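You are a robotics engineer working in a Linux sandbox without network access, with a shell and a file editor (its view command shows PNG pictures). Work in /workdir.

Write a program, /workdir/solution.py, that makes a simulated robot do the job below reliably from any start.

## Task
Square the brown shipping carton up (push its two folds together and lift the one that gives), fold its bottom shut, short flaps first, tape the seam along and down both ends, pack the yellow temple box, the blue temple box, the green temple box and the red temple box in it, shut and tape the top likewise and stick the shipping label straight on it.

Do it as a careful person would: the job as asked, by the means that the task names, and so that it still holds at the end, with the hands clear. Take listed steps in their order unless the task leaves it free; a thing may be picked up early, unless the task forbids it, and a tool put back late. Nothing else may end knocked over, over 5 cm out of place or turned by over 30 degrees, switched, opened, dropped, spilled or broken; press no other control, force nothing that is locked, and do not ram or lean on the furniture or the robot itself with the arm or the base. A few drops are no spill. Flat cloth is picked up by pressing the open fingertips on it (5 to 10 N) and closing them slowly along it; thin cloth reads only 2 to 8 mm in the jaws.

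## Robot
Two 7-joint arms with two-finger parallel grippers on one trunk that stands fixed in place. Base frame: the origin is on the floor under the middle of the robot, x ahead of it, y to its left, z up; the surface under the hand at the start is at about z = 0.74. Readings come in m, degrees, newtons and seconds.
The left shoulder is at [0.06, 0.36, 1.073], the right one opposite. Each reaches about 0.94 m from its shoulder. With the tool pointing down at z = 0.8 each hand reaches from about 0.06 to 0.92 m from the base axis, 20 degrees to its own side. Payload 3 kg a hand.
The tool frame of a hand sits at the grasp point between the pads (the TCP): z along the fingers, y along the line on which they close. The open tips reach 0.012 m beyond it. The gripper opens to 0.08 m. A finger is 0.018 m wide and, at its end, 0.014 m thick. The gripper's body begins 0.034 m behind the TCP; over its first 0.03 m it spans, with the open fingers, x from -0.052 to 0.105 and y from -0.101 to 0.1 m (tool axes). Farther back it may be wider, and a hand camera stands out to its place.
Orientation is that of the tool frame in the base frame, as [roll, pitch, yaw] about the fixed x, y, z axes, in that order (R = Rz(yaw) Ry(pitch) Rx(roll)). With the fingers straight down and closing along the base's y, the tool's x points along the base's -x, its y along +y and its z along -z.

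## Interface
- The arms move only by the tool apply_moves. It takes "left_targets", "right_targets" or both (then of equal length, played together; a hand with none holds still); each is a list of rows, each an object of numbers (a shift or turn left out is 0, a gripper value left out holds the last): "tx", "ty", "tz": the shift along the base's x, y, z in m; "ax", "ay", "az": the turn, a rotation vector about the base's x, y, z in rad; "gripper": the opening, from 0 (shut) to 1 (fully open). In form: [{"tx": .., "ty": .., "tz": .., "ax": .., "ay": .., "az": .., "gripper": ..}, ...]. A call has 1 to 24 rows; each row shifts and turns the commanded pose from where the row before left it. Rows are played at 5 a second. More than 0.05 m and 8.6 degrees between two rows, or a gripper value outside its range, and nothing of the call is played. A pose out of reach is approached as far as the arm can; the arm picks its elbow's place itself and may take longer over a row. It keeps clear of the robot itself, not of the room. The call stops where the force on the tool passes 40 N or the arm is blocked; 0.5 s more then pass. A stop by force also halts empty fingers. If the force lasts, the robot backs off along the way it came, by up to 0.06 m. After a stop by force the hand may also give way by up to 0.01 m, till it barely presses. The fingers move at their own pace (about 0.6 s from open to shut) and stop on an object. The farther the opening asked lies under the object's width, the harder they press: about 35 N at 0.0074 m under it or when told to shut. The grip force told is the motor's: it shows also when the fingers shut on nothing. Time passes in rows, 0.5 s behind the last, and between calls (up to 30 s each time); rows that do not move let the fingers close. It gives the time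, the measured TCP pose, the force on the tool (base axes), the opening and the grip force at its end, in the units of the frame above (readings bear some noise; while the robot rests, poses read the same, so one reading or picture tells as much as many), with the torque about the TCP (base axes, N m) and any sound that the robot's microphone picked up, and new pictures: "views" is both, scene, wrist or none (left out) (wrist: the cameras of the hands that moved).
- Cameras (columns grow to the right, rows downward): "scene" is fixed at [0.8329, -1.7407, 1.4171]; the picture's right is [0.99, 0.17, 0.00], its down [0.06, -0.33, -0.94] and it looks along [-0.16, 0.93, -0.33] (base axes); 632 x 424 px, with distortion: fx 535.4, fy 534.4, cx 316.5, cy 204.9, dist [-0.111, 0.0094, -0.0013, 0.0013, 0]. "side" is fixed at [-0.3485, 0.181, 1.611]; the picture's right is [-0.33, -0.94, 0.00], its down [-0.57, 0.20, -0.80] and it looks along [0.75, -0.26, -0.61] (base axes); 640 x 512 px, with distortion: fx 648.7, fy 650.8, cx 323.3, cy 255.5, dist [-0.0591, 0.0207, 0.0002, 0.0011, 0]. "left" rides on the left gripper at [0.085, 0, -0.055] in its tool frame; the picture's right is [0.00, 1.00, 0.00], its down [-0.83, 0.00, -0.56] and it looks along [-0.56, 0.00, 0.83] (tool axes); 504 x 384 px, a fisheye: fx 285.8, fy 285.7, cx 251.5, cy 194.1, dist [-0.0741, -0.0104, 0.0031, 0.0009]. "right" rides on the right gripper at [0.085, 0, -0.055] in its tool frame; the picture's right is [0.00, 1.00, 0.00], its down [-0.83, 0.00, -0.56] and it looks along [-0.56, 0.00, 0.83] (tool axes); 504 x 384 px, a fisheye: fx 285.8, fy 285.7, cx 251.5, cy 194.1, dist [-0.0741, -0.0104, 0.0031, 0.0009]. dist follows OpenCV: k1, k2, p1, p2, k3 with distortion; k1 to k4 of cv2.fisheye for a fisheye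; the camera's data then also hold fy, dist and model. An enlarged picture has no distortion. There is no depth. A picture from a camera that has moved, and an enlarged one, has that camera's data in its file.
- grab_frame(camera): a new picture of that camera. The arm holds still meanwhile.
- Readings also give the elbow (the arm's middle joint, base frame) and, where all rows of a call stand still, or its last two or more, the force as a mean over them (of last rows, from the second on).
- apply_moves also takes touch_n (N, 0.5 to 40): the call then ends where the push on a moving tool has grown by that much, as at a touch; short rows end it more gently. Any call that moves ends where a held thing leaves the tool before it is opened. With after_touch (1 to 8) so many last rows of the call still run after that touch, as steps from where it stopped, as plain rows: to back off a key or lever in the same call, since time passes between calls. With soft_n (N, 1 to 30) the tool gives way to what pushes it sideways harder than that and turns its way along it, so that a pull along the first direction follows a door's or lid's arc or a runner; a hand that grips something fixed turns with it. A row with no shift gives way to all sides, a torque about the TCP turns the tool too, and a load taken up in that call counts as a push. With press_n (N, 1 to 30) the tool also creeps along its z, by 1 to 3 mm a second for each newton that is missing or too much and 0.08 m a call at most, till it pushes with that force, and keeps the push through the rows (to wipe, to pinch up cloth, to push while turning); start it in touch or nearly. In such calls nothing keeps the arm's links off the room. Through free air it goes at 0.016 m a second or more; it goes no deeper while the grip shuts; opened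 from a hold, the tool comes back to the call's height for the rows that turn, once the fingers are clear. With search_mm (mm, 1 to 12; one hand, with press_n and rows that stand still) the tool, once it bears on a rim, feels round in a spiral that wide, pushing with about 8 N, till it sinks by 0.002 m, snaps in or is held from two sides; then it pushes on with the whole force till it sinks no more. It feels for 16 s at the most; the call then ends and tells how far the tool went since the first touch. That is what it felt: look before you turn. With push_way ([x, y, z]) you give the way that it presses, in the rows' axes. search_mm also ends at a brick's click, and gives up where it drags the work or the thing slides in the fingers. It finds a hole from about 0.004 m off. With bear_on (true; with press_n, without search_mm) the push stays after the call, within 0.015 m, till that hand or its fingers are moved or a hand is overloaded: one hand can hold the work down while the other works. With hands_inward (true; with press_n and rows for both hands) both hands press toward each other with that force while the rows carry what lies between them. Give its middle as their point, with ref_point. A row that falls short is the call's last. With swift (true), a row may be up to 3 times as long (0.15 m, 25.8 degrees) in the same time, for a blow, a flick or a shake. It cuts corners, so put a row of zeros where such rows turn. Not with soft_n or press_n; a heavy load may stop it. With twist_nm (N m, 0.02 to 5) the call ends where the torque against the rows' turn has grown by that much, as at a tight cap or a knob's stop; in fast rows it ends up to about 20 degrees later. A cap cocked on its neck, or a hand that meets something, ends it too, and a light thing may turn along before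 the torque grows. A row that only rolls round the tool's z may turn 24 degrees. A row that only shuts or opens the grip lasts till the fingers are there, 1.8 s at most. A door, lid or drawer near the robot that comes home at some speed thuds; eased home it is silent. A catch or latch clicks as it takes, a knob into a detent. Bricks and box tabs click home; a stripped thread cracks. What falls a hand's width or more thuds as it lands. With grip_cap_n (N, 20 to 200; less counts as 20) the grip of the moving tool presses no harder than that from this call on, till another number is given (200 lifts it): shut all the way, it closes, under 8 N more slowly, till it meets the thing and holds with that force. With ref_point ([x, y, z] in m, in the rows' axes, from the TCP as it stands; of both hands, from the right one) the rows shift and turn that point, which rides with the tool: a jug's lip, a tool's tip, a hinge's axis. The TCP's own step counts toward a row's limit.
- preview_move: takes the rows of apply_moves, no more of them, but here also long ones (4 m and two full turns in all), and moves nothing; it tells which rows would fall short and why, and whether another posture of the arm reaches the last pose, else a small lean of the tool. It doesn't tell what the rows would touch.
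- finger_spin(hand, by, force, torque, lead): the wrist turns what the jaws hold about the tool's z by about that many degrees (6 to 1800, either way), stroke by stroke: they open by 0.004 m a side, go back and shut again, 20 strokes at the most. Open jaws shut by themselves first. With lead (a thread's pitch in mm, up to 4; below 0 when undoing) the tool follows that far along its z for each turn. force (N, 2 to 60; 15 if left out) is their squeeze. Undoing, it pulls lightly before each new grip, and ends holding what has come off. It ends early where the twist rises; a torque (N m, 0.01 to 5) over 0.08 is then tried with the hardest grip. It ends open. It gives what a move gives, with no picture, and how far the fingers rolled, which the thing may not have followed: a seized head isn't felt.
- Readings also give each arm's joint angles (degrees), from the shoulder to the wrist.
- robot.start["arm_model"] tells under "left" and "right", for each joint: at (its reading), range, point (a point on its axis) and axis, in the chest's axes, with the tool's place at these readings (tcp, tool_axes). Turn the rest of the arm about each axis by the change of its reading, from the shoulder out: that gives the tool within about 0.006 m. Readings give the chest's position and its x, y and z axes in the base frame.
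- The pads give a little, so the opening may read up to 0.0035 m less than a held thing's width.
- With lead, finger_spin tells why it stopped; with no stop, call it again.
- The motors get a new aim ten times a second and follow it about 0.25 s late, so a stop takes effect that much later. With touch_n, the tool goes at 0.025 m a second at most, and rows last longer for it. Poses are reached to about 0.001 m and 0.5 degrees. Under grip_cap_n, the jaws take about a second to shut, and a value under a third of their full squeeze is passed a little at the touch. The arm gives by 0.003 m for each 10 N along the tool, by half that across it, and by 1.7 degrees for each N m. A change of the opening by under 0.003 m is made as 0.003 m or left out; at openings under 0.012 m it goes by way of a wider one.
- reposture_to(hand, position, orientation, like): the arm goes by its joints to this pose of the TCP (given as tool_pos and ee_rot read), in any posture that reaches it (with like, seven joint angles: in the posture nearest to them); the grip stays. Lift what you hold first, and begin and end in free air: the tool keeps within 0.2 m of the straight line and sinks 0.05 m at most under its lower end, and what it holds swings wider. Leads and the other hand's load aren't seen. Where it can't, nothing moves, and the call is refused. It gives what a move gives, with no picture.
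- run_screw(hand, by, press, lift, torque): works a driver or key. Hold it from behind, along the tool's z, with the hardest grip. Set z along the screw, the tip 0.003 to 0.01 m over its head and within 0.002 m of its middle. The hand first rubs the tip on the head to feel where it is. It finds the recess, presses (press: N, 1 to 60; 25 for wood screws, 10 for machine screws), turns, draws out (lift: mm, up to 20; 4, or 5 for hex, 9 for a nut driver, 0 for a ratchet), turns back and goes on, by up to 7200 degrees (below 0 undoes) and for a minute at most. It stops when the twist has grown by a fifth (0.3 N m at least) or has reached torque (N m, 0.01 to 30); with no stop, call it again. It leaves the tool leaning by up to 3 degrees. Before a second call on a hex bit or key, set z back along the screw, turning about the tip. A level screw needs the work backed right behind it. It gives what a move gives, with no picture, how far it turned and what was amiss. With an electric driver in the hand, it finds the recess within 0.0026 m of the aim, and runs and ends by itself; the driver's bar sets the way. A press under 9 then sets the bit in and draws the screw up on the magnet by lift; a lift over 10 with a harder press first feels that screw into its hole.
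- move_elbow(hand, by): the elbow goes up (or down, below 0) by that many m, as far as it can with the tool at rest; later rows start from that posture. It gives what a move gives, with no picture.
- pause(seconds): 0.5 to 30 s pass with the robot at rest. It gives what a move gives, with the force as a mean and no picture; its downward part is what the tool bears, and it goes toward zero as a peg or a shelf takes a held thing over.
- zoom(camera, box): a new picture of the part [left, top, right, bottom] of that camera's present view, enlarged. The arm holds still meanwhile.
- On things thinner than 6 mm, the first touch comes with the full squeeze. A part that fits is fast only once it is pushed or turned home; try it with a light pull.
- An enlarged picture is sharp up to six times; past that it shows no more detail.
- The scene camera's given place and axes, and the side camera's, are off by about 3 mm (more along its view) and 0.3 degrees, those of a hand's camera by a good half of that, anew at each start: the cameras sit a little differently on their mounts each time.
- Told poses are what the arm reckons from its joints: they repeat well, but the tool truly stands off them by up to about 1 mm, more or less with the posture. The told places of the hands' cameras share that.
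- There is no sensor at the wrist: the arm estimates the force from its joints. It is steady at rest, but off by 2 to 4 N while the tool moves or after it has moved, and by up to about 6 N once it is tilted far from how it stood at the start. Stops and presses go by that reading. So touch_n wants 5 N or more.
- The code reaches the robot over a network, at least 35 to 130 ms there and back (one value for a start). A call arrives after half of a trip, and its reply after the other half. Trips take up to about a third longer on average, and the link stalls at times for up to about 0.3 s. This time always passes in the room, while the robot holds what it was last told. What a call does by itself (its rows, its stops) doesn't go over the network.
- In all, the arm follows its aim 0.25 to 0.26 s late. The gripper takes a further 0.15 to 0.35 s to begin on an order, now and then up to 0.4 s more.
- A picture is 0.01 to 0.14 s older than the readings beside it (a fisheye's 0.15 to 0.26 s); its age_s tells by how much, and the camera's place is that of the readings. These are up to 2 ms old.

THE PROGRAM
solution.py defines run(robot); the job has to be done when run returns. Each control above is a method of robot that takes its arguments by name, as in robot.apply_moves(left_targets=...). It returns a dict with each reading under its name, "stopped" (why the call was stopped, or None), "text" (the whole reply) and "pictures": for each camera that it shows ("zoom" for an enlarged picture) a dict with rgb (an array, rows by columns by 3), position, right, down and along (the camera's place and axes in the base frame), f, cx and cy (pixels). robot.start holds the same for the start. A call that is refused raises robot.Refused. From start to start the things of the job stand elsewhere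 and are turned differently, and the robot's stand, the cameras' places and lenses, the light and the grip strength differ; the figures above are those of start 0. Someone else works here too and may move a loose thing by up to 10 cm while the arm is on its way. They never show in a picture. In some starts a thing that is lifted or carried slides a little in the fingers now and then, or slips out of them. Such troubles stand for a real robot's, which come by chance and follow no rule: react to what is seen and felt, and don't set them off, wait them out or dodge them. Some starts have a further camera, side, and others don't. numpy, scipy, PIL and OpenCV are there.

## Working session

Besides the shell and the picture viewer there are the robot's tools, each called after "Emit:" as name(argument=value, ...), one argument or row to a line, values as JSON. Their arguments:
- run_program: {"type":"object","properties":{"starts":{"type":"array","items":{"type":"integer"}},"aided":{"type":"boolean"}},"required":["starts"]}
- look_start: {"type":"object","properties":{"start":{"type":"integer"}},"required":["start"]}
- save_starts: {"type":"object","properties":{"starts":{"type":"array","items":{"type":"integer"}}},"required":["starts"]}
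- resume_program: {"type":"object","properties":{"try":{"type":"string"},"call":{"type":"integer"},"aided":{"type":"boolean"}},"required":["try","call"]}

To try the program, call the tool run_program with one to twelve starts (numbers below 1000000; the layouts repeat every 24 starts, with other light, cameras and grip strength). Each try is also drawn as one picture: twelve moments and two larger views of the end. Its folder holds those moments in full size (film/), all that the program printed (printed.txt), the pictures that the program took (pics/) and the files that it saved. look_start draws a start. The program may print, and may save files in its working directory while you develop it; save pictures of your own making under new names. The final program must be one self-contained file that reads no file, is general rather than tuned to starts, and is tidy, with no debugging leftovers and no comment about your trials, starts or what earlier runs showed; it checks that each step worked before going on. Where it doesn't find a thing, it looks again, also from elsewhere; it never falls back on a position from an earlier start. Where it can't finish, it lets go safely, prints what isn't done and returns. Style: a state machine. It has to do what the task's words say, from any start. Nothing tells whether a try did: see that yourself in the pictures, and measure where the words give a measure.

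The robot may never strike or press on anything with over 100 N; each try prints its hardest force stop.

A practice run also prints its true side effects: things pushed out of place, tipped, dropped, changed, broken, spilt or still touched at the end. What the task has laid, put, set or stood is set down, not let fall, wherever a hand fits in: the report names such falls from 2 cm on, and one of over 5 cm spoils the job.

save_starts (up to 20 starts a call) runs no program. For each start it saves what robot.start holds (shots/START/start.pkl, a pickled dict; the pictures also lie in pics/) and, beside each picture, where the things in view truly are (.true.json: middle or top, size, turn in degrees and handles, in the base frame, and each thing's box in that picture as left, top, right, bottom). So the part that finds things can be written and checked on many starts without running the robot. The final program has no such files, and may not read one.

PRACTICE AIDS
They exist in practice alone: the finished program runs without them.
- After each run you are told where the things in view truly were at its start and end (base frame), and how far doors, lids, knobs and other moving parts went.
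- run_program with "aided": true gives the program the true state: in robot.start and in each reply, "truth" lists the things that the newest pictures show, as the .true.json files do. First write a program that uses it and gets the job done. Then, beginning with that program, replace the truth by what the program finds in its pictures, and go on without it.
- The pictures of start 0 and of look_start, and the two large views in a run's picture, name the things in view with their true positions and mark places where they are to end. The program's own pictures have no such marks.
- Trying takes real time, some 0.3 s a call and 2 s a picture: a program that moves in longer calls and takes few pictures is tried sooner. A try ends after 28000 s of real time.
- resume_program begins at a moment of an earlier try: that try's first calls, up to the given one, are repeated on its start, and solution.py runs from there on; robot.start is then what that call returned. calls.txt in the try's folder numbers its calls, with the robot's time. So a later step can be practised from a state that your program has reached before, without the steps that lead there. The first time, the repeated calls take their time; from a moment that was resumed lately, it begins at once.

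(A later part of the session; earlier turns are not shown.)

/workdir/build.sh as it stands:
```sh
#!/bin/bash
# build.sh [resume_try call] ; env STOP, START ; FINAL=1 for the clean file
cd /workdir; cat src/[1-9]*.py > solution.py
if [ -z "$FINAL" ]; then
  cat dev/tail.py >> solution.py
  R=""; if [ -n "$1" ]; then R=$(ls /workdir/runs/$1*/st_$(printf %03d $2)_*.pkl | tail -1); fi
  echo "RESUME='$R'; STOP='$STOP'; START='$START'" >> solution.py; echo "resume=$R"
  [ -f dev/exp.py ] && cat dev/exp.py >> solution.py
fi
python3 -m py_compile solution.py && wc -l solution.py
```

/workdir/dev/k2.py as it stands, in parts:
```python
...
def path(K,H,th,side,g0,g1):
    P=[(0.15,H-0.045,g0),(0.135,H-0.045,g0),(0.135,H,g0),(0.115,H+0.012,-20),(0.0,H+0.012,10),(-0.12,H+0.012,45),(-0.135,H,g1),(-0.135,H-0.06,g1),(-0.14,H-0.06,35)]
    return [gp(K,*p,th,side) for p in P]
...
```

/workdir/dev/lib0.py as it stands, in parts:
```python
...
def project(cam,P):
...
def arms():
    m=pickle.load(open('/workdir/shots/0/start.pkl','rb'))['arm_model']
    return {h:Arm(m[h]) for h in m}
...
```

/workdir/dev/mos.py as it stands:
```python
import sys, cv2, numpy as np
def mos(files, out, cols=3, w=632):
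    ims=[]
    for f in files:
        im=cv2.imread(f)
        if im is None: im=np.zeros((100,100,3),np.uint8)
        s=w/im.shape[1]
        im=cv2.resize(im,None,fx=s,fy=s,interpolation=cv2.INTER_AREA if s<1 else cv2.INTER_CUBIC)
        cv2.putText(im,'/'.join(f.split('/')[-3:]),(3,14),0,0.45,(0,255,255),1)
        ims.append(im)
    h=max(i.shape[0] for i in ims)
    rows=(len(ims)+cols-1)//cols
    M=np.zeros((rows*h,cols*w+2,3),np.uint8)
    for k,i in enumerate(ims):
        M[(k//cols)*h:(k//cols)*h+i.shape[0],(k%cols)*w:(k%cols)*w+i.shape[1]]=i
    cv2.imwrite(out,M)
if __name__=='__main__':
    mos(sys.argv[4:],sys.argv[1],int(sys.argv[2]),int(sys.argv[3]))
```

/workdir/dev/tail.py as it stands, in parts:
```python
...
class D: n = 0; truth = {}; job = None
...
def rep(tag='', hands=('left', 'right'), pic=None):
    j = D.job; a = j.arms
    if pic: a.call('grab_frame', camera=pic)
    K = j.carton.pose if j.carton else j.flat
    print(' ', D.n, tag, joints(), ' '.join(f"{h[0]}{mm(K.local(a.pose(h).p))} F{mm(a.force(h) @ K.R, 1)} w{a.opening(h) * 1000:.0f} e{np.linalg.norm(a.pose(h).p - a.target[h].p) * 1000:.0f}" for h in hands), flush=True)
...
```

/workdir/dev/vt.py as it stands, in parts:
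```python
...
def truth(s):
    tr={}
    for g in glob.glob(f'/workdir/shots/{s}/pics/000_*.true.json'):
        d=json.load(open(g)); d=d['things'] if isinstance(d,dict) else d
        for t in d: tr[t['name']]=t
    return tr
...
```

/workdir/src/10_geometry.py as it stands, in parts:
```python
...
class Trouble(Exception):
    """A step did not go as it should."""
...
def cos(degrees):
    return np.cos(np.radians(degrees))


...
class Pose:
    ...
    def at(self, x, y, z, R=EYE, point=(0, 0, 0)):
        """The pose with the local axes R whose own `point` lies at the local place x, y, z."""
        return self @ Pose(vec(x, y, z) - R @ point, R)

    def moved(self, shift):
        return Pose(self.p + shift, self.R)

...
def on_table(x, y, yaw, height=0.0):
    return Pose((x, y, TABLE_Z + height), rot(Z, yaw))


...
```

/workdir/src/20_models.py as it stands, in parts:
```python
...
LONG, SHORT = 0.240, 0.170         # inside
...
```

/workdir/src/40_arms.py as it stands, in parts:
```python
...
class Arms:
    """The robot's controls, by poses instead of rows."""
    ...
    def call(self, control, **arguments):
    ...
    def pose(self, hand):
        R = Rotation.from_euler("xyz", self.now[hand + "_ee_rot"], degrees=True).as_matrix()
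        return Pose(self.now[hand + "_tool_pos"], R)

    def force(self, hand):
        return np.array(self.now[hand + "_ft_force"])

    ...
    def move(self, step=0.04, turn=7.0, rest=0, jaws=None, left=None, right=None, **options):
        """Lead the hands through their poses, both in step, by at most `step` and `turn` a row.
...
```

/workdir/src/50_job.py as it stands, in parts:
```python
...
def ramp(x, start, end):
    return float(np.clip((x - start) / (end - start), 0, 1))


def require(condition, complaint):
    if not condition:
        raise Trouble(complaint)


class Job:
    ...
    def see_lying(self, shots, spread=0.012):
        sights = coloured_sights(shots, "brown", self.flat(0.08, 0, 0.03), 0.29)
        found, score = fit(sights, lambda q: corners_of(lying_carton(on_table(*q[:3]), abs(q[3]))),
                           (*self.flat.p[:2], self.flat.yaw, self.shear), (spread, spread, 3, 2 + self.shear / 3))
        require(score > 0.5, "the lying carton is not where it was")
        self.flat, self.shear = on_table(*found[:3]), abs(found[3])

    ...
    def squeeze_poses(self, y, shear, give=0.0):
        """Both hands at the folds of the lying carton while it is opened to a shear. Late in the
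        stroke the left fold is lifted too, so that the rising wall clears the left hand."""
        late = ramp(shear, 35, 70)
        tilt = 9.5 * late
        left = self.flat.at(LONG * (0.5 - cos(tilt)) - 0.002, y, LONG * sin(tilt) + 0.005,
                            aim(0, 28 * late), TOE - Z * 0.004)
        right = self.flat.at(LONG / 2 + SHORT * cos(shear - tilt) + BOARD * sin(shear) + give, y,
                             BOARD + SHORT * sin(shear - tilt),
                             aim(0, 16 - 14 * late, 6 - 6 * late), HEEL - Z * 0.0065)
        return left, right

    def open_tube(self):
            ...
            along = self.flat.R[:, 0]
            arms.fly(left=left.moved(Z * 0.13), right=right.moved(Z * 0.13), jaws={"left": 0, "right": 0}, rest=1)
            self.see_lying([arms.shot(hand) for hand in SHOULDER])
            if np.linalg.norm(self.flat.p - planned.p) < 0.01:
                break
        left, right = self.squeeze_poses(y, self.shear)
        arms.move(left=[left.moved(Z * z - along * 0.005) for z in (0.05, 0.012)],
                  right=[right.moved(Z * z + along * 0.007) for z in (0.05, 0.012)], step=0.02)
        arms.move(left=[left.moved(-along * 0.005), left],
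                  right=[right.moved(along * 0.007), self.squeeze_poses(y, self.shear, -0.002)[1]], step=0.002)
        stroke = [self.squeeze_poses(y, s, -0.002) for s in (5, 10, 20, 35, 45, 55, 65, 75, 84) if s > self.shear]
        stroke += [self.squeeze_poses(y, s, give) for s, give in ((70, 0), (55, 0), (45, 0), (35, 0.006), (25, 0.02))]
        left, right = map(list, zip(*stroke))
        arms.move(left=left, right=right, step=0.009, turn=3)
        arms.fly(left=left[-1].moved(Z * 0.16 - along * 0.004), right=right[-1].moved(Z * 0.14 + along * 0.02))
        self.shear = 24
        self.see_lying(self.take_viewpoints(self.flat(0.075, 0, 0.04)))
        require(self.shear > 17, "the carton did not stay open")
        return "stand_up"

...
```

Emit:
resume_program(
  try="031_start3",
  call=3,
  aided=true,
)

```text
start 3: the program ran to its end; ended at 29 s after 11 calls; force stops 0; side effects: none; picture: runs/032_start3/film.png
truly, at the start (base frame, m): brown shipping carton middle [0.645, -0.168, 0.742], turned -45.0 degrees; yellow temple box middle [0.457, -0.094, 0.757], turned 47.0 degrees; brown shipping carton inside top [0.613, -0.2, 0.828], turned -45.0 degrees; blue temple box middle [0.401, -0.038, 0.757], turned 43.0 degrees; green temple box middle [0.564, 0.012, 0.757], turned 46.0 degrees; red temple box middle [0.507, 0.068, 0.757], turned 43.0 degrees; shipping label middle [0.634, 0.139, 0.815], turned -45.0 degrees; label feeder middle [0.653, 0.158, 0.777], turned -45.0 degrees; brown shipping carton left bottom flap middle [0.556, -0.207, 0.749], turned to 0.0 degrees (shut 90.0, open 0.0); brown shipping carton front bottom flap middle [0.578, -0.235, 0.742], turned to 0.0 degrees (shut 90.0, open 0.0); brown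 shipping carton left wall middle [0.62, -0.144, 0.749], turned to 2.0 degrees (shut 90.0, open 0.0); brown shipping carton back bottom flap middle [0.699, -0.355, 0.752], turned to 0.0 degrees (shut 90.0, open 0.0); brown shipping carton left top flap middle [0.684, -0.08, 0.749], turned to 0.0 degrees (shut 90.0, open 0.0); brown shipping carton front top flap middle [0.711, -0.102, 0.742], turned to 0.0 degrees (shut 90.0, open 0.0); brown shipping carton right bottom flap middle [0.726, -0.377, 0.745], turned to -0.0 degrees (shut 90.0, open 0.0); brown shipping carton back wall middle [0.765, -0.289, 0.752], turned to 178.0 degrees (shut 90.0, open 0.0)
truly, at the end (base frame, m): brown shipping carton middle [0.644, -0.168, 0.742], turned -45.0 degrees; yellow temple box middle [0.457, -0.094, 0.757], turned 47.0 degrees; brown shipping carton inside top [0.613, -0.2, 0.828], turned -45.0 degrees; blue temple box middle [0.401, -0.038, 0.757], turned 43.0 degrees; green temple box middle [0.564, 0.012, 0.757], turned 46.0 degrees; red temple box middle [0.507, 0.068, 0.757], turned 43.0 degrees; shipping label middle [0.634, 0.139, 0.815], turned -45.0 degrees; brown shipping carton left wall middle [0.619, -0.143, 0.749], turned to 2.0 degrees (shut 90.0, open 0.0); brown shipping carton left top flap middle [0.683, -0.079, 0.749], turned to 0.0 degrees (shut 90.0, open 0.0); brown shipping carton left bottom flap middle [0.556, -0.207, 0.749], turned to 0.0 degrees (shut 90.0, open 0.0); brown shipping carton front bottom flap middle [0.578, -0.234, 0.742], turned to 0.0 degrees (shut 90.0, open 0.0); brown shipping carton back bottom flap middle [0.699, -0.354, 0.752], turned to 0.0 degrees (shut 90.0, open 0.0); brown shipping carton back wall middle [0.765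, -0.288, 0.752], turned to 178.0 degrees (shut 90.0, open 0.0); brown shipping carton front top flap middle [0.71, -0.101, 0.742], turned to 0.0 degrees (shut 90.0, open 0.0); brown shipping carton right bottom flap middle [0.726, -0.376, 0.745], turned to -0.0 degrees (shut 90.0, open 0.0); label feeder middle [0.653, 0.158, 0.777], turned -45.0 degrees
truly, parts that move: brown shipping carton left bottom flap turns from 90 (shut) to 0 (open) degrees: 0 at the start, 0 to 0 on the way, 0 at the end; brown shipping carton front bottom flap turns from 90 (shut) to 0 (open) degrees: 0 at the start, 0 to 0 on the way, 0 at the end; brown shipping carton left wall turns from 90 (shut) to 0 (open) degrees: 2 at the start, 2 to 2 on the way, 2 at the end; brown shipping carton back bottom flap turns from 90 (shut) to 0 (open) degrees: 0 at the start, 0 to 0 on the way, 0 at the end; brown shipping carton left top flap turns from 90 (shut) to 0 (open) degrees: 0 at the start, 0 to 0 on the way, 0 at the end; brown shipping carton front top flap turns from 90 (shut) to 0 (open) degrees: 0 at the start, 0 to 0 on the way, 0 at the end; brown shipping carton right bottom flap turns from 90 (shut) to 0 (open) degrees: -0 at the start, -0 to -0 on the way, -0 at the end; brown shipping carton back wall turns from 90 (shut) to 0 (open) degrees: 178 at the start, 178 to 178 on the way, 178 at the end
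3 open_tube t=3 real=0
  6 lying d[-1 3] sh2 s0.89 err[-0 -2] 0.1 Lw2 
  14 lying d[-0 -1] sh1 s0.88 err[-1 -2] -0.1 Lw2 
14 TROUBLE the carton did not stay open ['open_tube:729', 'require:612']
  14  Lw2  l[-149 2 351] F[-1 -2 -2] w0 e1 r[59 -86 374] F[-0 0 2] w0 e1
```

```bash
cd /workdir; python3 - <<'E'
s=open('src/50_job.py').read()
a=s.index("        arms.move(left=[left.moved(-along * 0.005), left],")
b=s.index("        left, right = map(list, zip(*stroke))")
s=s[:a]+'''        arms.move(left=[left.moved(-along * 0.005), left], right=right.moved(along * 0.007), step=0.002)
        require(arms.move(right=right.moved(-along * 0.012), step=0.002, touch_n=6), "no fold is felt")
        give = (arms.pose("right").p - right.p) @ along - 0.002
        stroke = [self.squeeze_poses(y, s, give) for s in (self.shear, 5, 10, 20, 35, 45, 55, 65, 75, 84) if s >= self.shear]
        stroke += [self.squeeze_poses(y, s, give + more) for s, more in ((70, 0), (55, 0), (45, 0), (35, 0.008), (25, 0.022))]
'''+s[b:]
s=s.replace("self.flat.at(LONG * (0.5 - cos(tilt)) - 0.002, y","self.flat.at(LONG * (0.5 - cos(tilt)) - 0.001, y")
open('src/50_job.py','w').write(s)
E
./build.sh 031 3
```

```text
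resume=/workdir/runs/031_start3/st_003_open_tube.pkl
885 solution.py
```

Emit:
resume_program(
  try="031_start3",
  call=3,
  aided=true,
)

```text
start 3: the program ran to its end; ended at 30 s after 13 calls; force stops 0; side effects: none; picture: runs/033_start3/film.png
truly, at the start (base frame, m): brown shipping carton middle [0.645, -0.168, 0.742], turned -45.0 degrees; yellow temple box middle [0.457, -0.094, 0.757], turned 47.0 degrees; brown shipping carton inside top [0.613, -0.2, 0.828], turned -45.0 degrees; blue temple box middle [0.401, -0.038, 0.757], turned 43.0 degrees; green temple box middle [0.564, 0.012, 0.757], turned 46.0 degrees; red temple box middle [0.507, 0.068, 0.757], turned 43.0 degrees; shipping label middle [0.634, 0.139, 0.815], turned -45.0 degrees; label feeder middle [0.653, 0.158, 0.777], turned -45.0 degrees; brown shipping carton left bottom flap middle [0.556, -0.207, 0.749], turned to 0.0 degrees (shut 90.0, open 0.0); brown shipping carton front bottom flap middle [0.578, -0.235, 0.742], turned to 0.0 degrees (shut 90.0, open 0.0); brown shipping carton left wall middle [0.62, -0.144, 0.749], turned to 2.0 degrees (shut 90.0, open 0.0); brown shipping carton back bottom flap middle [0.699, -0.355, 0.752], turned to 0.0 degrees (shut 90.0, open 0.0); brown shipping carton left top flap middle [0.684, -0.08, 0.749], turned to 0.0 degrees (shut 90.0, open 0.0); brown shipping carton front top flap middle [0.711, -0.102, 0.742], turned to 0.0 degrees (shut 90.0, open 0.0); brown shipping carton right bottom flap middle [0.726, -0.377, 0.745], turned to -0.0 degrees (shut 90.0, open 0.0); brown shipping carton back wall middle [0.765, -0.289, 0.752], turned to 178.0 degrees (shut 90.0, open 0.0)
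truly, at the end (base frame, m): brown shipping carton middle [0.643, -0.168, 0.742], turned -45.0 degrees; yellow temple box middle [0.457, -0.094, 0.757], turned 47.0 degrees; brown shipping carton inside top [0.612, -0.199, 0.828], turned -45.0 degrees; blue temple box middle [0.401, -0.038, 0.757], turned 43.0 degrees; green temple box middle [0.564, 0.012, 0.757], turned 46.0 degrees; red temple box middle [0.507, 0.068, 0.757], turned 43.0 degrees; shipping label middle [0.634, 0.139, 0.815], turned -45.0 degrees; brown shipping carton left wall middle [0.618, -0.143, 0.749], turned to 2.0 degrees (shut 90.0, open 0.0); brown shipping carton left top flap middle [0.682, -0.079, 0.749], turned to 0.0 degrees (shut 90.0, open 0.0); brown shipping carton left bottom flap middle [0.555, -0.206, 0.749], turned to 0.0 degrees (shut 90.0, open 0.0); brown shipping carton front bottom flap middle [0.577, -0.234, 0.742], turned to 0.0 degrees (shut 90.0, open 0.0); brown shipping carton back bottom flap middle [0.697, -0.354, 0.752], turned to 0.0 degrees (shut 90.0, open 0.0); brown shipping carton back wall middle [0.763, -0.288, 0.752], turned to 178.0 degrees (shut 90.0, open 0.0); brown shipping carton front top flap middle [0.71, -0.101, 0.742], turned to 0.0 degrees (shut 90.0, open 0.0); brown shipping carton right bottom flap middle [0.724, -0.376, 0.745], turned to -0.0 degrees (shut 90.0, open 0.0); label feeder middle [0.653, 0.158, 0.777], turned -45.0 degrees
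truly, parts that move: brown shipping carton left bottom flap turns from 90 (shut) to 0 (open) degrees: 0 at the start, 0 to 0 on the way, 0 at the end; brown shipping carton front bottom flap turns from 90 (shut) to 0 (open) degrees: 0 at the start, 0 to 0 on the way, 0 at the end; brown shipping carton left wall turns from 90 (shut) to 0 (open) degrees: 2 at the start, 2 to 2 on the way, 2 at the end; brown shipping carton back bottom flap turns from 90 (shut) to 0 (open) degrees: 0 at the start, 0 to 0 on the way, 0 at the end; brown shipping carton left top flap turns from 90 (shut) to 0 (open) degrees: 0 at the start, 0 to 0 on the way, 0 at the end; brown shipping carton front top flap turns from 90 (shut) to 0 (open) degrees: 0 at the start, 0 to 0 on the way, 0 at the end; brown shipping carton right bottom flap turns from 90 (shut) to 0 (open) degrees: -0 at the start, -0 to -0 on the way, -0 at the end; brown shipping carton back wall turns from 90 (shut) to 0 (open) degrees: 178 at the start, 178 to 178 on the way, 178 at the end
3 open_tube t=3 real=0
  6 lying d[-2 3] sh2 s0.88 err[0 -2] 0.1 Lw2 
  16 lying d[-1 -2] sh1 s0.87 err[-0 -2] 0.3 Lw2 
16 TROUBLE the carton did not stay open ['open_tube:730', 'require:612']
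  16  Lw2  l[-150 2 351] F[-1 -1 -1] w0 e1 r[60 -85 374] F[2 -1 2] w0 e1
```

```bash
cd /workdir; sed -n 4,9p runs/033_start3/log.txt | cut -c1-230; cat > dev/exp.py <<'E'
def zoom_at(cam, P, half=60):
    sys.path.insert(0,'/workdir/dev'); import lib0
    a=D.job.arms; pic=a.call('grab_frame',camera=cam)['pictures'][cam] if cam not in D.__dict__ else getattr(D,cam); setattr(D,cam,pic) if cam in('scene','side') else None
    u,v=lib0.project(pic,P)[0]; H,W=pic['rgb'].shape[:2]; hv=half*H/W
    u=np.clip(u,half,W-half); v=np.clip(v,hv,H-hv); a.call('zoom',camera=cam,box=[int(u-half),int(v-hv),int(u+half),int(v+hv)])
E
cat dev/exp.py >> dev/tail.py; cat > dev/exp.py <<'E'
_mv=Arms.move
def mv(s,**k):
    if k.get('step')==0.009:
        F=D.job.flat; zoom_at('scene',F(0.29,0,0.01),30); zoom_at('scene',F(-0.12,0,0.01),30)
        for i in range(len(k['left'])):
            _mv(s,**dict(k,left=k['left'][i],right=k['right'][i])); zoom_at('scene',F(0.1,0,0.05),110); rep(i)
            if i==4 and D.truth['carton left wall']['now']<10: raise Trouble('x')
        return
    return _mv(s,**k)
Arms.move=mv
E
STOP=stand_up ./build.sh 031 3
```

```text
7 apply_moves t=9.5 l[547 -74 764] F[0 0 -2] w0.0 q[32 45 10 101 -12 35 4] r[859 -385 769] F[-1 0 1] w0.0 q[8 64 -13 69 8 32 43]  
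8 apply_moves t=11.8 l[551 -78 752] F[-1 -1 -1] w0.0 q[33 47 10 99 -12 35 4] r[859 -386 756] F[-1 -2 2] w0.0 q[8 66 -13 68 8 32 43]  
9 apply_moves t=13.9 r[852 -379 757] F[1 -1 1] w0.0 q[9 64 -13 71 8 31 43]  stopped in row 8 (right hand): the force on the tool changed by as much as was asked; the commanded pose now lies on the row's line, as far along as the t
10 apply_moves t=19.3 l[551 -77 784] F[-0 -1 -1] w0.0 q[35 41 4 117 -16 -3 8] r[794 -321 896] F[-1 -3 0] w0.0 q[13 43 -13 82 8 53 44]  
11 apply_moves t=24.7 l[552 -78 759] F[-3 1 10] w0.0 q[32 46 10 99 -12 36 4] r[851 -380 829] F[-0 0 0] w0.0 q[10 56 -14 76 6 35 42]  
12 apply_moves t=25.5 l[552 -78 759] F[-4 1 10] w0.0 q[32 46 10 99 -12 36 4] r[856 -383 824] F[-1 -1 -0] w0.0 q[9 57 -14 74 7 35 42]  
resume=/workdir/runs/031_start3/st_003_open_tube.pkl
900 solution.py
```

Emit:
resume_program(
  try="031_start3",
  call=3,
  aided=true,
)

```text
start 3: the program ran to its end; ended at 20 s after 19 calls; force stops 0; side effects: none; picture: runs/034_start3/film.png
truly, at the start (base frame, m): brown shipping carton middle [0.645, -0.168, 0.742], turned -45.0 degrees; yellow temple box middle [0.457, -0.094, 0.757], turned 47.0 degrees; brown shipping carton inside top [0.613, -0.2, 0.828], turned -45.0 degrees; blue temple box middle [0.401, -0.038, 0.757], turned 43.0 degrees; green temple box middle [0.564, 0.012, 0.757], turned 46.0 degrees; red temple box middle [0.507, 0.068, 0.757], turned 43.0 degrees; shipping label middle [0.634, 0.139, 0.815], turned -45.0 degrees; label feeder middle [0.653, 0.158, 0.777], turned -45.0 degrees; brown shipping carton left bottom flap middle [0.556, -0.207, 0.749], turned to 0.0 degrees (shut 90.0, open 0.0); brown shipping carton front bottom flap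 middle [0.578, -0.235, 0.742], turned to 0.0 degrees (shut 90.0, open 0.0); brown shipping carton left wall middle [0.62, -0.144, 0.749], turned to 2.0 degrees (shut 90.0, open 0.0); brown shipping carton back bottom flap middle [0.699, -0.355, 0.752], turned to 0.0 degrees (shut 90.0, open 0.0); brown shipping carton left top flap middle [0.684, -0.08, 0.749], turned to 0.0 degrees (shut 90.0, open 0.0); brown shipping carton front top flap middle [0.711, -0.102, 0.742], turned to 0.0 degrees (shut 90.0, open 0.0); brown shipping carton right bottom flap middle [0.726, -0.377, 0.745], turned to -0.0 degrees (shut 90.0, open 0.0); brown shipping carton back wall middle [0.765, -0.289, 0.752], turned to 178.0 degrees (shut 90.0, open 0.0)
truly, at the end (base frame, m): brown shipping carton middle [0.645, -0.168, 0.742], turned -45.0 degrees; yellow temple box middle [0.457, -0.094, 0.757], turned 47.0 degrees; brown shipping carton inside top [0.613, -0.2, 0.828], turned -45.0 degrees; blue temple box middle [0.401, -0.038, 0.757], turned 43.0 degrees; green temple box middle [0.564, 0.012, 0.757], turned 46.0 degrees; red temple box middle [0.507, 0.068, 0.757], turned 43.0 degrees; shipping label middle [0.634, 0.139, 0.815], turned -45.0 degrees; brown shipping carton left wall middle [0.62, -0.144, 0.749], turned to 2.0 degrees (shut 90.0, open 0.0); brown shipping carton right wall middle [0.79, -0.314, 0.745], turned to 2.0 degrees (shut 90.0, open 0.0); brown shipping carton left bottom flap middle [0.556, -0.207, 0.749], turned to 0.0 degrees (shut 90.0, open 0.0); brown shipping carton left top flap middle [0.684, -0.08, 0.749], turned to 0.0 degrees (shut 90.0, open 0.0); brown shipping carton back wall middle [0.765, -0.289, 0.752], turned to 178.0 degrees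 (shut 90.0, open 0.0); brown shipping carton right bottom flap middle [0.726, -0.377, 0.745], turned to -0.0 degrees (shut 90.0, open 0.0); brown shipping carton right top flap middle [0.853, -0.25, 0.745], turned to -0.0 degrees (shut 90.0, open 0.0); red tape gun middle [0.945, -0.449, 0.769], turned 55.0 degrees; brown shipping carton front bottom flap middle [0.579, -0.235, 0.742], turned to 0.0 degrees (shut 90.0, open 0.0)
truly, parts that move: brown shipping carton left bottom flap turns from 90 (shut) to 0 (open) degrees: 0 at the start, 0 to 0 on the way, 0 at the end; brown shipping carton front bottom flap turns from 90 (shut) to 0 (open) degrees: 0 at the start, 0 to 0 on the way, 0 at the end; brown shipping carton left wall turns from 90 (shut) to 0 (open) degrees: 2 at the start, 2 to 2 on the way, 2 at the end; brown shipping carton back bottom flap turns from 90 (shut) to 0 (open) degrees: 0 at the start, 0 to 0 on the way, 0 at the end; brown shipping carton left top flap turns from 90 (shut) to 0 (open) degrees: 0 at the start, 0 to 0 on the way, 0 at the end; brown shipping carton front top flap turns from 90 (shut) to 0 (open) degrees: 0 at the start, 0 to 0 on the way, 0 at the end; brown shipping carton right bottom flap turns from 90 (shut) to 0 (open) degrees: -0 at the start, -0 to -0 on the way, -0 at the end; brown shipping carton back wall turns from 90 (shut) to 0 (open) degrees: 178 at the start, 178 to 178 on the way, 178 at the end
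3 open_tube t=3 real=0
  6 lying d[-1 3] sh1 s0.88 err[-1 -2] -0.2 Lw2 
  14 0 Lw2  l[-130 -5 13] F[-0 -1 -1] w0 e0 r[302 -5 16] F[2 -1 7] w0 e3
  16 1 Lw2  l[-129 -5 13] F[-0 -1 -1] w0 e1 r[300 -6 24] F[1 -1 3] w0 e2
  18 2 Lw2  l[-130 -5 13] F[0 -1 -1] w0 e1 r[299 -5 39] F[-0 -1 -0] w0 e2
  20 3 Lw2  l[-130 -5 13] F[-0 -1 -1] w0 e1 r[292 -6 68] F[-1 -2 1] w0 e2
  22 4 Lw2  l[-130 -5 13] F[-0 -1 -1] w0 e1 r[272 -5 107] F[-0 -1 1] w0 e1
22 TROUBLE x ['open_tube:726', 'mv:897']
  22  Lw2  l[-130 -5 13] F[-0 -1 -1] w0 e1 r[272 -5 107] F[-0 -1 1] w0 e1
```

```bash
cd /workdir; python3 - <<'E'
s=open('src/50_job.py').read()
s=s.replace("HEEL - Z * 0.0065)","HEEL - Z * 0.0055)")
s=s.replace("self.flat, self.shear = on_table(*found[:3]), abs(found[3])","self.flat, self.shear = on_table(*found[:3]), abs(found[3]) if abs(found[3]) > 4.5 else 2")
open('src/50_job.py','w').write(s)
s=open('dev/exp.py').read()
s=s.replace("rep(i)\n","rep(i)\n")
open('dev/exp.py','w').write(s)
E
./build.sh 031 3
```

```text
resume=/workdir/runs/031_start3/st_003_open_tube.pkl
900 solution.py
```

Emit:
resume_program(
  try="031_start3",
  call=3,
  aided=true,
)

```text
start 3: the program ran to its end; ended at 21 s after 19 calls; force stops 0; side effects: none; picture: runs/035_start3/film.png
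truly, at the start (base frame, m): brown shipping carton middle [0.645, -0.168, 0.742], turned -45.0 degrees; yellow temple box middle [0.457, -0.094, 0.757], turned 47.0 degrees; brown shipping carton inside top [0.613, -0.2, 0.828], turned -45.0 degrees; blue temple box middle [0.401, -0.038, 0.757], turned 43.0 degrees; green temple box middle [0.564, 0.012, 0.757], turned 46.0 degrees; red temple box middle [0.507, 0.068, 0.757], turned 43.0 degrees; shipping label middle [0.634, 0.139, 0.815], turned -45.0 degrees; label feeder middle [0.653, 0.158, 0.777], turned -45.0 degrees; brown shipping carton left bottom flap middle [0.556, -0.207, 0.749], turned to 0.0 degrees (shut 90.0, open 0.0); brown shipping carton front bottom flap middle [0.578, -0.235, 0.742], turned to 0.0 degrees (shut 90.0, open 0.0); brown shipping carton left wall middle [0.62, -0.144, 0.749], turned to 2.0 degrees (shut 90.0, open 0.0); brown shipping carton back bottom flap middle [0.699, -0.355, 0.752], turned to 0.0 degrees (shut 90.0, open 0.0); brown shipping carton left top flap middle [0.684, -0.08, 0.749], turned to 0.0 degrees (shut 90.0, open 0.0); brown shipping carton front top flap middle [0.711, -0.102, 0.742], turned to 0.0 degrees (shut 90.0, open 0.0); brown shipping carton right bottom flap middle [0.726, -0.377, 0.745], turned to -0.0 degrees (shut 90.0, open 0.0); brown shipping carton back wall middle [0.765, -0.289, 0.752], turned to 178.0 degrees (shut 90.0, open 0.0)
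truly, at the end (base frame, m): brown shipping carton middle [0.643, -0.167, 0.742], turned -45.0 degrees; yellow temple box middle [0.457, -0.094, 0.757], turned 47.0 degrees; brown shipping carton inside top [0.612, -0.198, 0.828], turned -45.0 degrees; blue temple box middle [0.401, -0.038, 0.757], turned 43.0 degrees; green temple box middle [0.564, 0.012, 0.757], turned 46.0 degrees; red temple box middle [0.507, 0.068, 0.757], turned 43.0 degrees; shipping label middle [0.634, 0.139, 0.815], turned -45.0 degrees; brown shipping carton left wall middle [0.618, -0.142, 0.749], turned to 2.0 degrees (shut 90.0, open 0.0); brown shipping carton right wall middle [0.788, -0.312, 0.745], turned to 2.0 degrees (shut 90.0, open 0.0); brown shipping carton left bottom flap middle [0.555, -0.206, 0.749], turned to 0.0 degrees (shut 90.0, open 0.0); brown shipping carton left top flap middle [0.682, -0.079, 0.749], turned to 0.0 degrees (shut 90.0, open 0.0); brown shipping carton back wall middle [0.763, -0.287, 0.752], turned to 178.0 degrees (shut 90.0, open 0.0); brown shipping carton right bottom flap middle [0.725, -0.376, 0.745], turned to -0.0 degrees (shut 90.0, open 0.0); brown shipping carton right top flap middle [0.852, -0.248, 0.745], turned to -0.0 degrees (shut 90.0, open 0.0); brown shipping carton front bottom flap middle [0.577, -0.233, 0.742], turned to 0.0 degrees (shut 90.0, open 0.0); brown shipping carton front top flap middle [0.71, -0.101, 0.742], turned to 0.0 degrees (shut 90.0, open 0.0)
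truly, parts that move: brown shipping carton left bottom flap turns from 90 (shut) to 0 (open) degrees: 0 at the start, 0 to 0 on the way, 0 at the end; brown shipping carton front bottom flap turns from 90 (shut) to 0 (open) degrees: 0 at the start, 0 to 0 on the way, 0 at the end; brown shipping carton left wall turns from 90 (shut) to 0 (open) degrees: 2 at the start, 2 to 2 on the way, 2 at the end; brown shipping carton back bottom flap turns from 90 (shut) to 0 (open) degrees: 0 at the start, 0 to 0 on the way, 0 at the end; brown shipping carton left top flap turns from 90 (shut) to 0 (open) degrees: 0 at the start, 0 to 0 on the way, 0 at the end; brown shipping carton front top flap turns from 90 (shut) to 0 (open) degrees: 0 at the start, 0 to 0 on the way, 0 at the end; brown shipping carton right bottom flap turns from 90 (shut) to 0 (open) degrees: -0 at the start, -0 to -0 on the way, -0 at the end; brown shipping carton back wall turns from 90 (shut) to 0 (open) degrees: 178 at the start, 178 to 178 on the way, 178 at the end
3 open_tube t=3 real=0
  6 lying d[-2 3] sh2 s0.89 err[0 -2] 0.0 Lw2 
  14 0 Lw2  l[-132 -5 13] F[-2 -1 -0] w0 e2 r[295 -6 18] F[2 0 3] w0 e2
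  16 1 Lw2  l[-131 -5 13] F[-2 -0 -1] w0 e1 r[293 -5 26] F[2 0 2] w0 e1
  18 2 Lw2  l[-131 -5 13] F[-0 -0 -1] w0 e1 r[292 -5 40] F[2 -1 0] w0 e2
  20 3 Lw2  l[-131 -5 13] F[0 -0 -1] w0 e1 r[284 -6 69] F[1 -0 -1] w0 e2
  22 4 Lw2  l[-131 -5 13] F[-0 -0 -1] w0 e1 r[265 -6 109] F[-1 0 1] w0 e1
22 TROUBLE x ['open_tube:726', 'mv:897']
  22  Lw2  l[-131 -5 13] F[-0 -0 -1] w0 e1 r[265 -6 109] F[-1 0 1] w0 e1
```

```bash
cd /workdir; ls runs/035_start3/pics | grep zoom.png | tr '\n' ' '; python3 dev/mos.py dev/m.png 3 500 $(ls runs/035_start3/pics/*zoom.png | head -6)
```

```text
013_zoom.png 014_zoom.png 016_zoom.png 018_zoom.png 020_zoom.png 022_zoom.png 025_zoom.png 
```

View /workdir/dev/m.png

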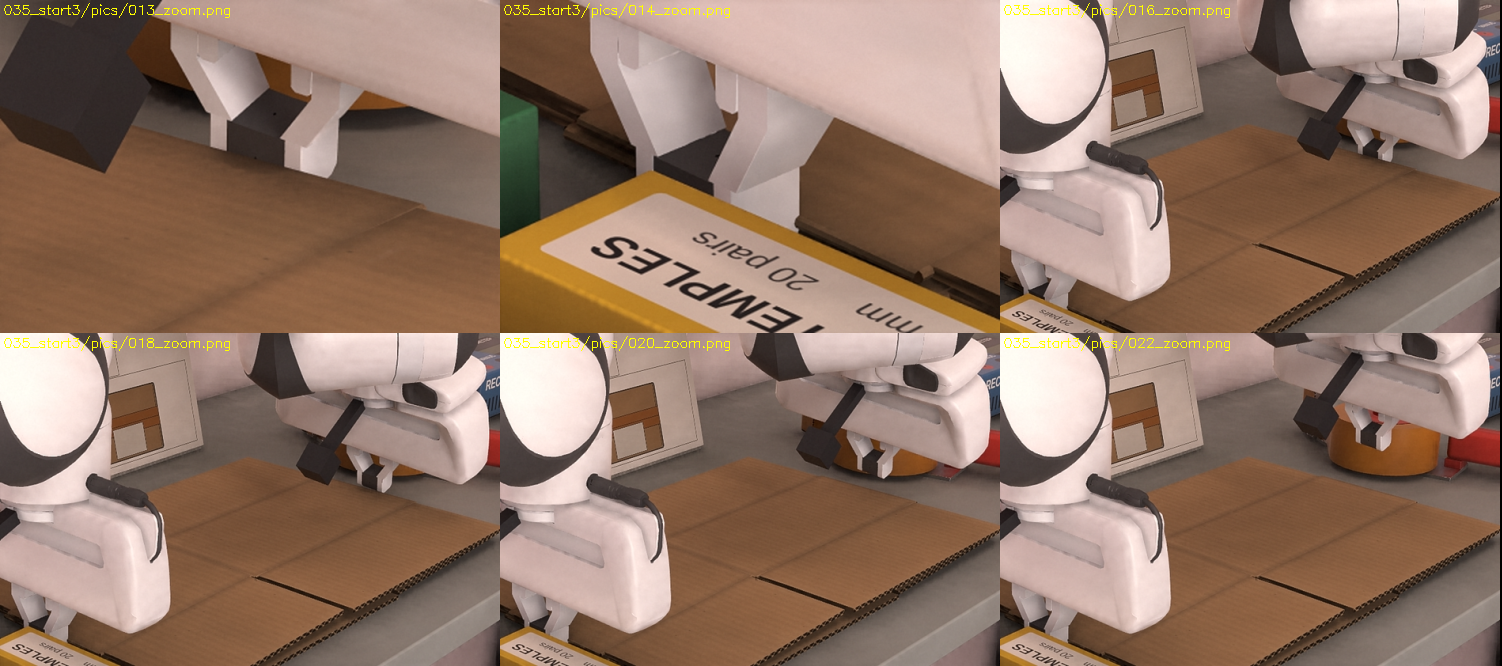

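```bash
cd /workdir; python3 - <<'E'
s=open('src/50_job.py').read()
a=s.index('''        require(arms.move(right=right.moved(-along * 0.012)''')
b=s.index("        left, right = map(list, zip(*stroke))")
s=s[:a]+'''        free = arms.force("right") - arms.force("left")
        for give in np.arange(-0.003, -0.02, -0.002):
            arms.move(right=right.moved(along * give), step=0.002)
            if (arms.force("right") - arms.force("left") - free) @ along > 18:
                break
        stroke = [self.squeeze_poses(y, s, give + 0.005 * ramp(s, 20, 50))
                  for s in (5, 10, 20, 35, 45, 55, 65, 75, 84) if s > self.shear]
        stroke += [self.squeeze_poses(y, s, give + more)
                   for s, more in ((70, 0.005), (55, 0.005), (45, 0.005), (35, 0.014), (25, 0.028))]
'''+s[b:]
open('src/50_job.py','w').write(s)
s=open('dev/exp.py').read()
s=s.replace("zoom_at('scene',F(0.29,0,0.01),30); zoom_at('scene',F(-0.12,0,0.01),30)","rep('pre')").replace("i==4","i==3")
open('dev/exp.py','w').write(s)
E
./build.sh 031 3
```

```text
resume=/workdir/runs/031_start3/st_003_open_tube.pkl
905 solution.py
```

Emit:
resume_program(
  try="031_start3",
  call=3,
  aided=true,
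)

```text
start 3: the program ran to its end; ended at 40 s after 42 calls; force stops 0; side effects: none; picture: runs/036_start3/film.png
truly, at the start (base frame, m): brown shipping carton middle [0.645, -0.168, 0.742], turned -45.0 degrees; yellow temple box middle [0.457, -0.094, 0.757], turned 47.0 degrees; brown shipping carton inside top [0.613, -0.2, 0.828], turned -45.0 degrees; blue temple box middle [0.401, -0.038, 0.757], turned 43.0 degrees; green temple box middle [0.564, 0.012, 0.757], turned 46.0 degrees; red temple box middle [0.507, 0.068, 0.757], turned 43.0 degrees; shipping label middle [0.634, 0.139, 0.815], turned -45.0 degrees; label feeder middle [0.653, 0.158, 0.777], turned -45.0 degrees; brown shipping carton left bottom flap middle [0.556, -0.207, 0.749], turned to 0.0 degrees (shut 90.0, open 0.0); brown shipping carton front bottom flap middle [0.578, -0.235, 0.742], turned to 0.0 degrees (shut 90.0, open 0.0); brown shipping carton left wall middle [0.62, -0.144, 0.749], turned to 2.0 degrees (shut 90.0, open 0.0); brown shipping carton back bottom flap middle [0.699, -0.355, 0.752], turned to 0.0 degrees (shut 90.0, open 0.0); brown shipping carton left top flap middle [0.684, -0.08, 0.749], turned to 0.0 degrees (shut 90.0, open 0.0); brown shipping carton front top flap middle [0.711, -0.102, 0.742], turned to 0.0 degrees (shut 90.0, open 0.0); brown shipping carton right bottom flap middle [0.726, -0.377, 0.745], turned to -0.0 degrees (shut 90.0, open 0.0); brown shipping carton back wall middle [0.765, -0.289, 0.752], turned to 178.0 degrees (shut 90.0, open 0.0)
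truly, at the end (base frame, m): brown shipping carton middle [0.64, -0.164, 0.742], turned -45.0 degrees; yellow temple box middle [0.457, -0.094, 0.757], turned 47.0 degrees; brown shipping carton inside top [0.608, -0.195, 0.828], turned -45.0 degrees; blue temple box middle [0.401, -0.038, 0.757], turned 43.0 degrees; green temple box middle [0.564, 0.012, 0.757], turned 46.0 degrees; red temple box middle [0.507, 0.068, 0.757], turned 43.0 degrees; shipping label middle [0.634, 0.139, 0.815], turned -45.0 degrees; brown shipping carton left wall middle [0.615, -0.139, 0.749], turned to 2.1 degrees (shut 90.0, open 0.0); brown shipping carton left top flap middle [0.679, -0.075, 0.749], turned to 0.1 degrees (shut 90.0, open 0.0); brown shipping carton left bottom flap middle [0.552, -0.202, 0.749], turned to 0.0 degrees (shut 90.0, open 0.0); brown shipping carton back bottom flap middle [0.693, -0.35, 0.752], turned to 0.0 degrees (shut 90.0, open 0.0); brown shipping carton front bottom flap middle [0.574, -0.23, 0.742], turned to 0.0 degrees (shut 90.0, open 0.0); brown shipping carton back wall middle [0.76, -0.284, 0.752], turned to 177.9 degrees (shut 90.0, open 0.0); brown shipping carton front top flap middle [0.707, -0.097, 0.742], turned to 0.0 degrees (shut 90.0, open 0.0); brown shipping carton right bottom flap middle [0.721, -0.372, 0.745], turned to -0.0 degrees (shut 90.0, open 0.0); label feeder middle [0.653, 0.158, 0.777], turned -45.0 degrees
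truly, parts that move: brown shipping carton left bottom flap turns from 90 (shut) to 0 (open) degrees: 0 at the start, 0 to 0 on the way, 0 at the end; brown shipping carton front bottom flap turns from 90 (shut) to 0 (open) degrees: 0 at the start, 0 to 0 on the way, 0 at the end; brown shipping carton left wall turns from 90 (shut) to 0 (open) degrees: 2 at the start, 2 to 85.6 on the way, 2.1 at the end; brown shipping carton back bottom flap turns from 90 (shut) to 0 (open) degrees: 0 at the start, 0 to 0 on the way, 0 at the end; brown shipping carton left top flap turns from 90 (shut) to 0 (open) degrees: 0 at the start, 0 to 0.1 on the way, 0.1 at the end; brown shipping carton front top flap turns from 90 (shut) to 0 (open) degrees: 0 at the start, 0 to 0 on the way, 0 at the end; brown shipping carton right bottom flap turns from 90 (shut) to 0 (open) degrees: -0 at the start, -0 to -0 on the way, -0 at the end; brown shipping carton back wall turns from 90 (shut) to 0 (open) degrees: 178 at the start, 94.4 to 178 on the way, 177.9 at the end
3 open_tube t=3 real=0
  6 lying d[-1 3] sh2 s0.86 err[-1 -2] 0.1 Lw2 
  12 pre Lw2  l[-133 -5 12] F[-9 -1 2] w0 e3 r[293 -7 19] F[11 -0 1] w0 e6
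  15 0 Lw2  l[-133 -5 12] F[-9 -1 1] w0 e3 r[293 -8 28] F[11 -1 0] w0 e6
  17 1 Lw2  l[-133 -5 12] F[-10 -1 2] w0 e3 r[292 -8 43] F[11 -2 1] w0 e7
  19 2 Lw2  l[-134 -5 12] F[-16 -1 4] w0 e4 r[287 -9 74] F[19 -2 4] w0 e9
  21 3 Lw35  l[-132 -5 12] F[-8 -0 1] w0 e2 r[264 -6 111] F[6 0 3] w0 e3
  23 4 Lw45  l[-132 -5 21] F[-3 -0 -3] w0 e2 r[253 -5 128] F[5 1 3] w0 e3
  25 5 Lw55  l[-132 -6 32] F[-3 -0 -3] w0 e2 r[240 -6 142] F[5 -1 2] w0 e3
  27 6 Lw66  l[-131 -5 42] F[-4 -0 -2] w0 e1 r[221 -5 154] F[2 -1 1] w0 e1
  29 7 Lw76  l[-129 -5 47] F[-3 0 -2] w0 e1 r[200 -5 165] F[3 -1 2] w0 e1
  31 8 Lw86  l[-129 -5 47] F[-3 -0 -2] w0 e1 r[174 -5 174] F[2 -1 3] w0 e1
  33 9 Lw71  l[-129 -5 47] F[-3 -0 -2] w0 e1 r[212 -5 157] F[0 0 1] w0 e1
  35 10 Lw56  l[-130 -5 32] F[-1 0 -2] w0 e1 r[238 -5 141] F[2 -1 2] w0 e1
  37 11 Lw39  l[-131 -5 24] F[0 0 -0] w0 e1 r[253 -5 126] F[1 -0 0] w0 e1
  39 12 Lw2  l[-127 -5 19] F[3 0 11] w0 e7 r[274 -5 110] F[0 -1 2] w0 e1
  41 13 Lw2  l[-127 -5 19] F[2 0 12] w0 e7 r[302 -6 84] F[0 1 2] w0 e1
  45 lying d[-7 -1] sh2 s0.87 err[0 -2] 0.3 Lw2 
45 TROUBLE the carton did not stay open ['open_tube:735', 'require:612']
  45  Lw2  l[-142 1 351] F[-0 -0 -1] w0 e0 r[67 -86 373] F[-0 -1 2] w0 e1
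```

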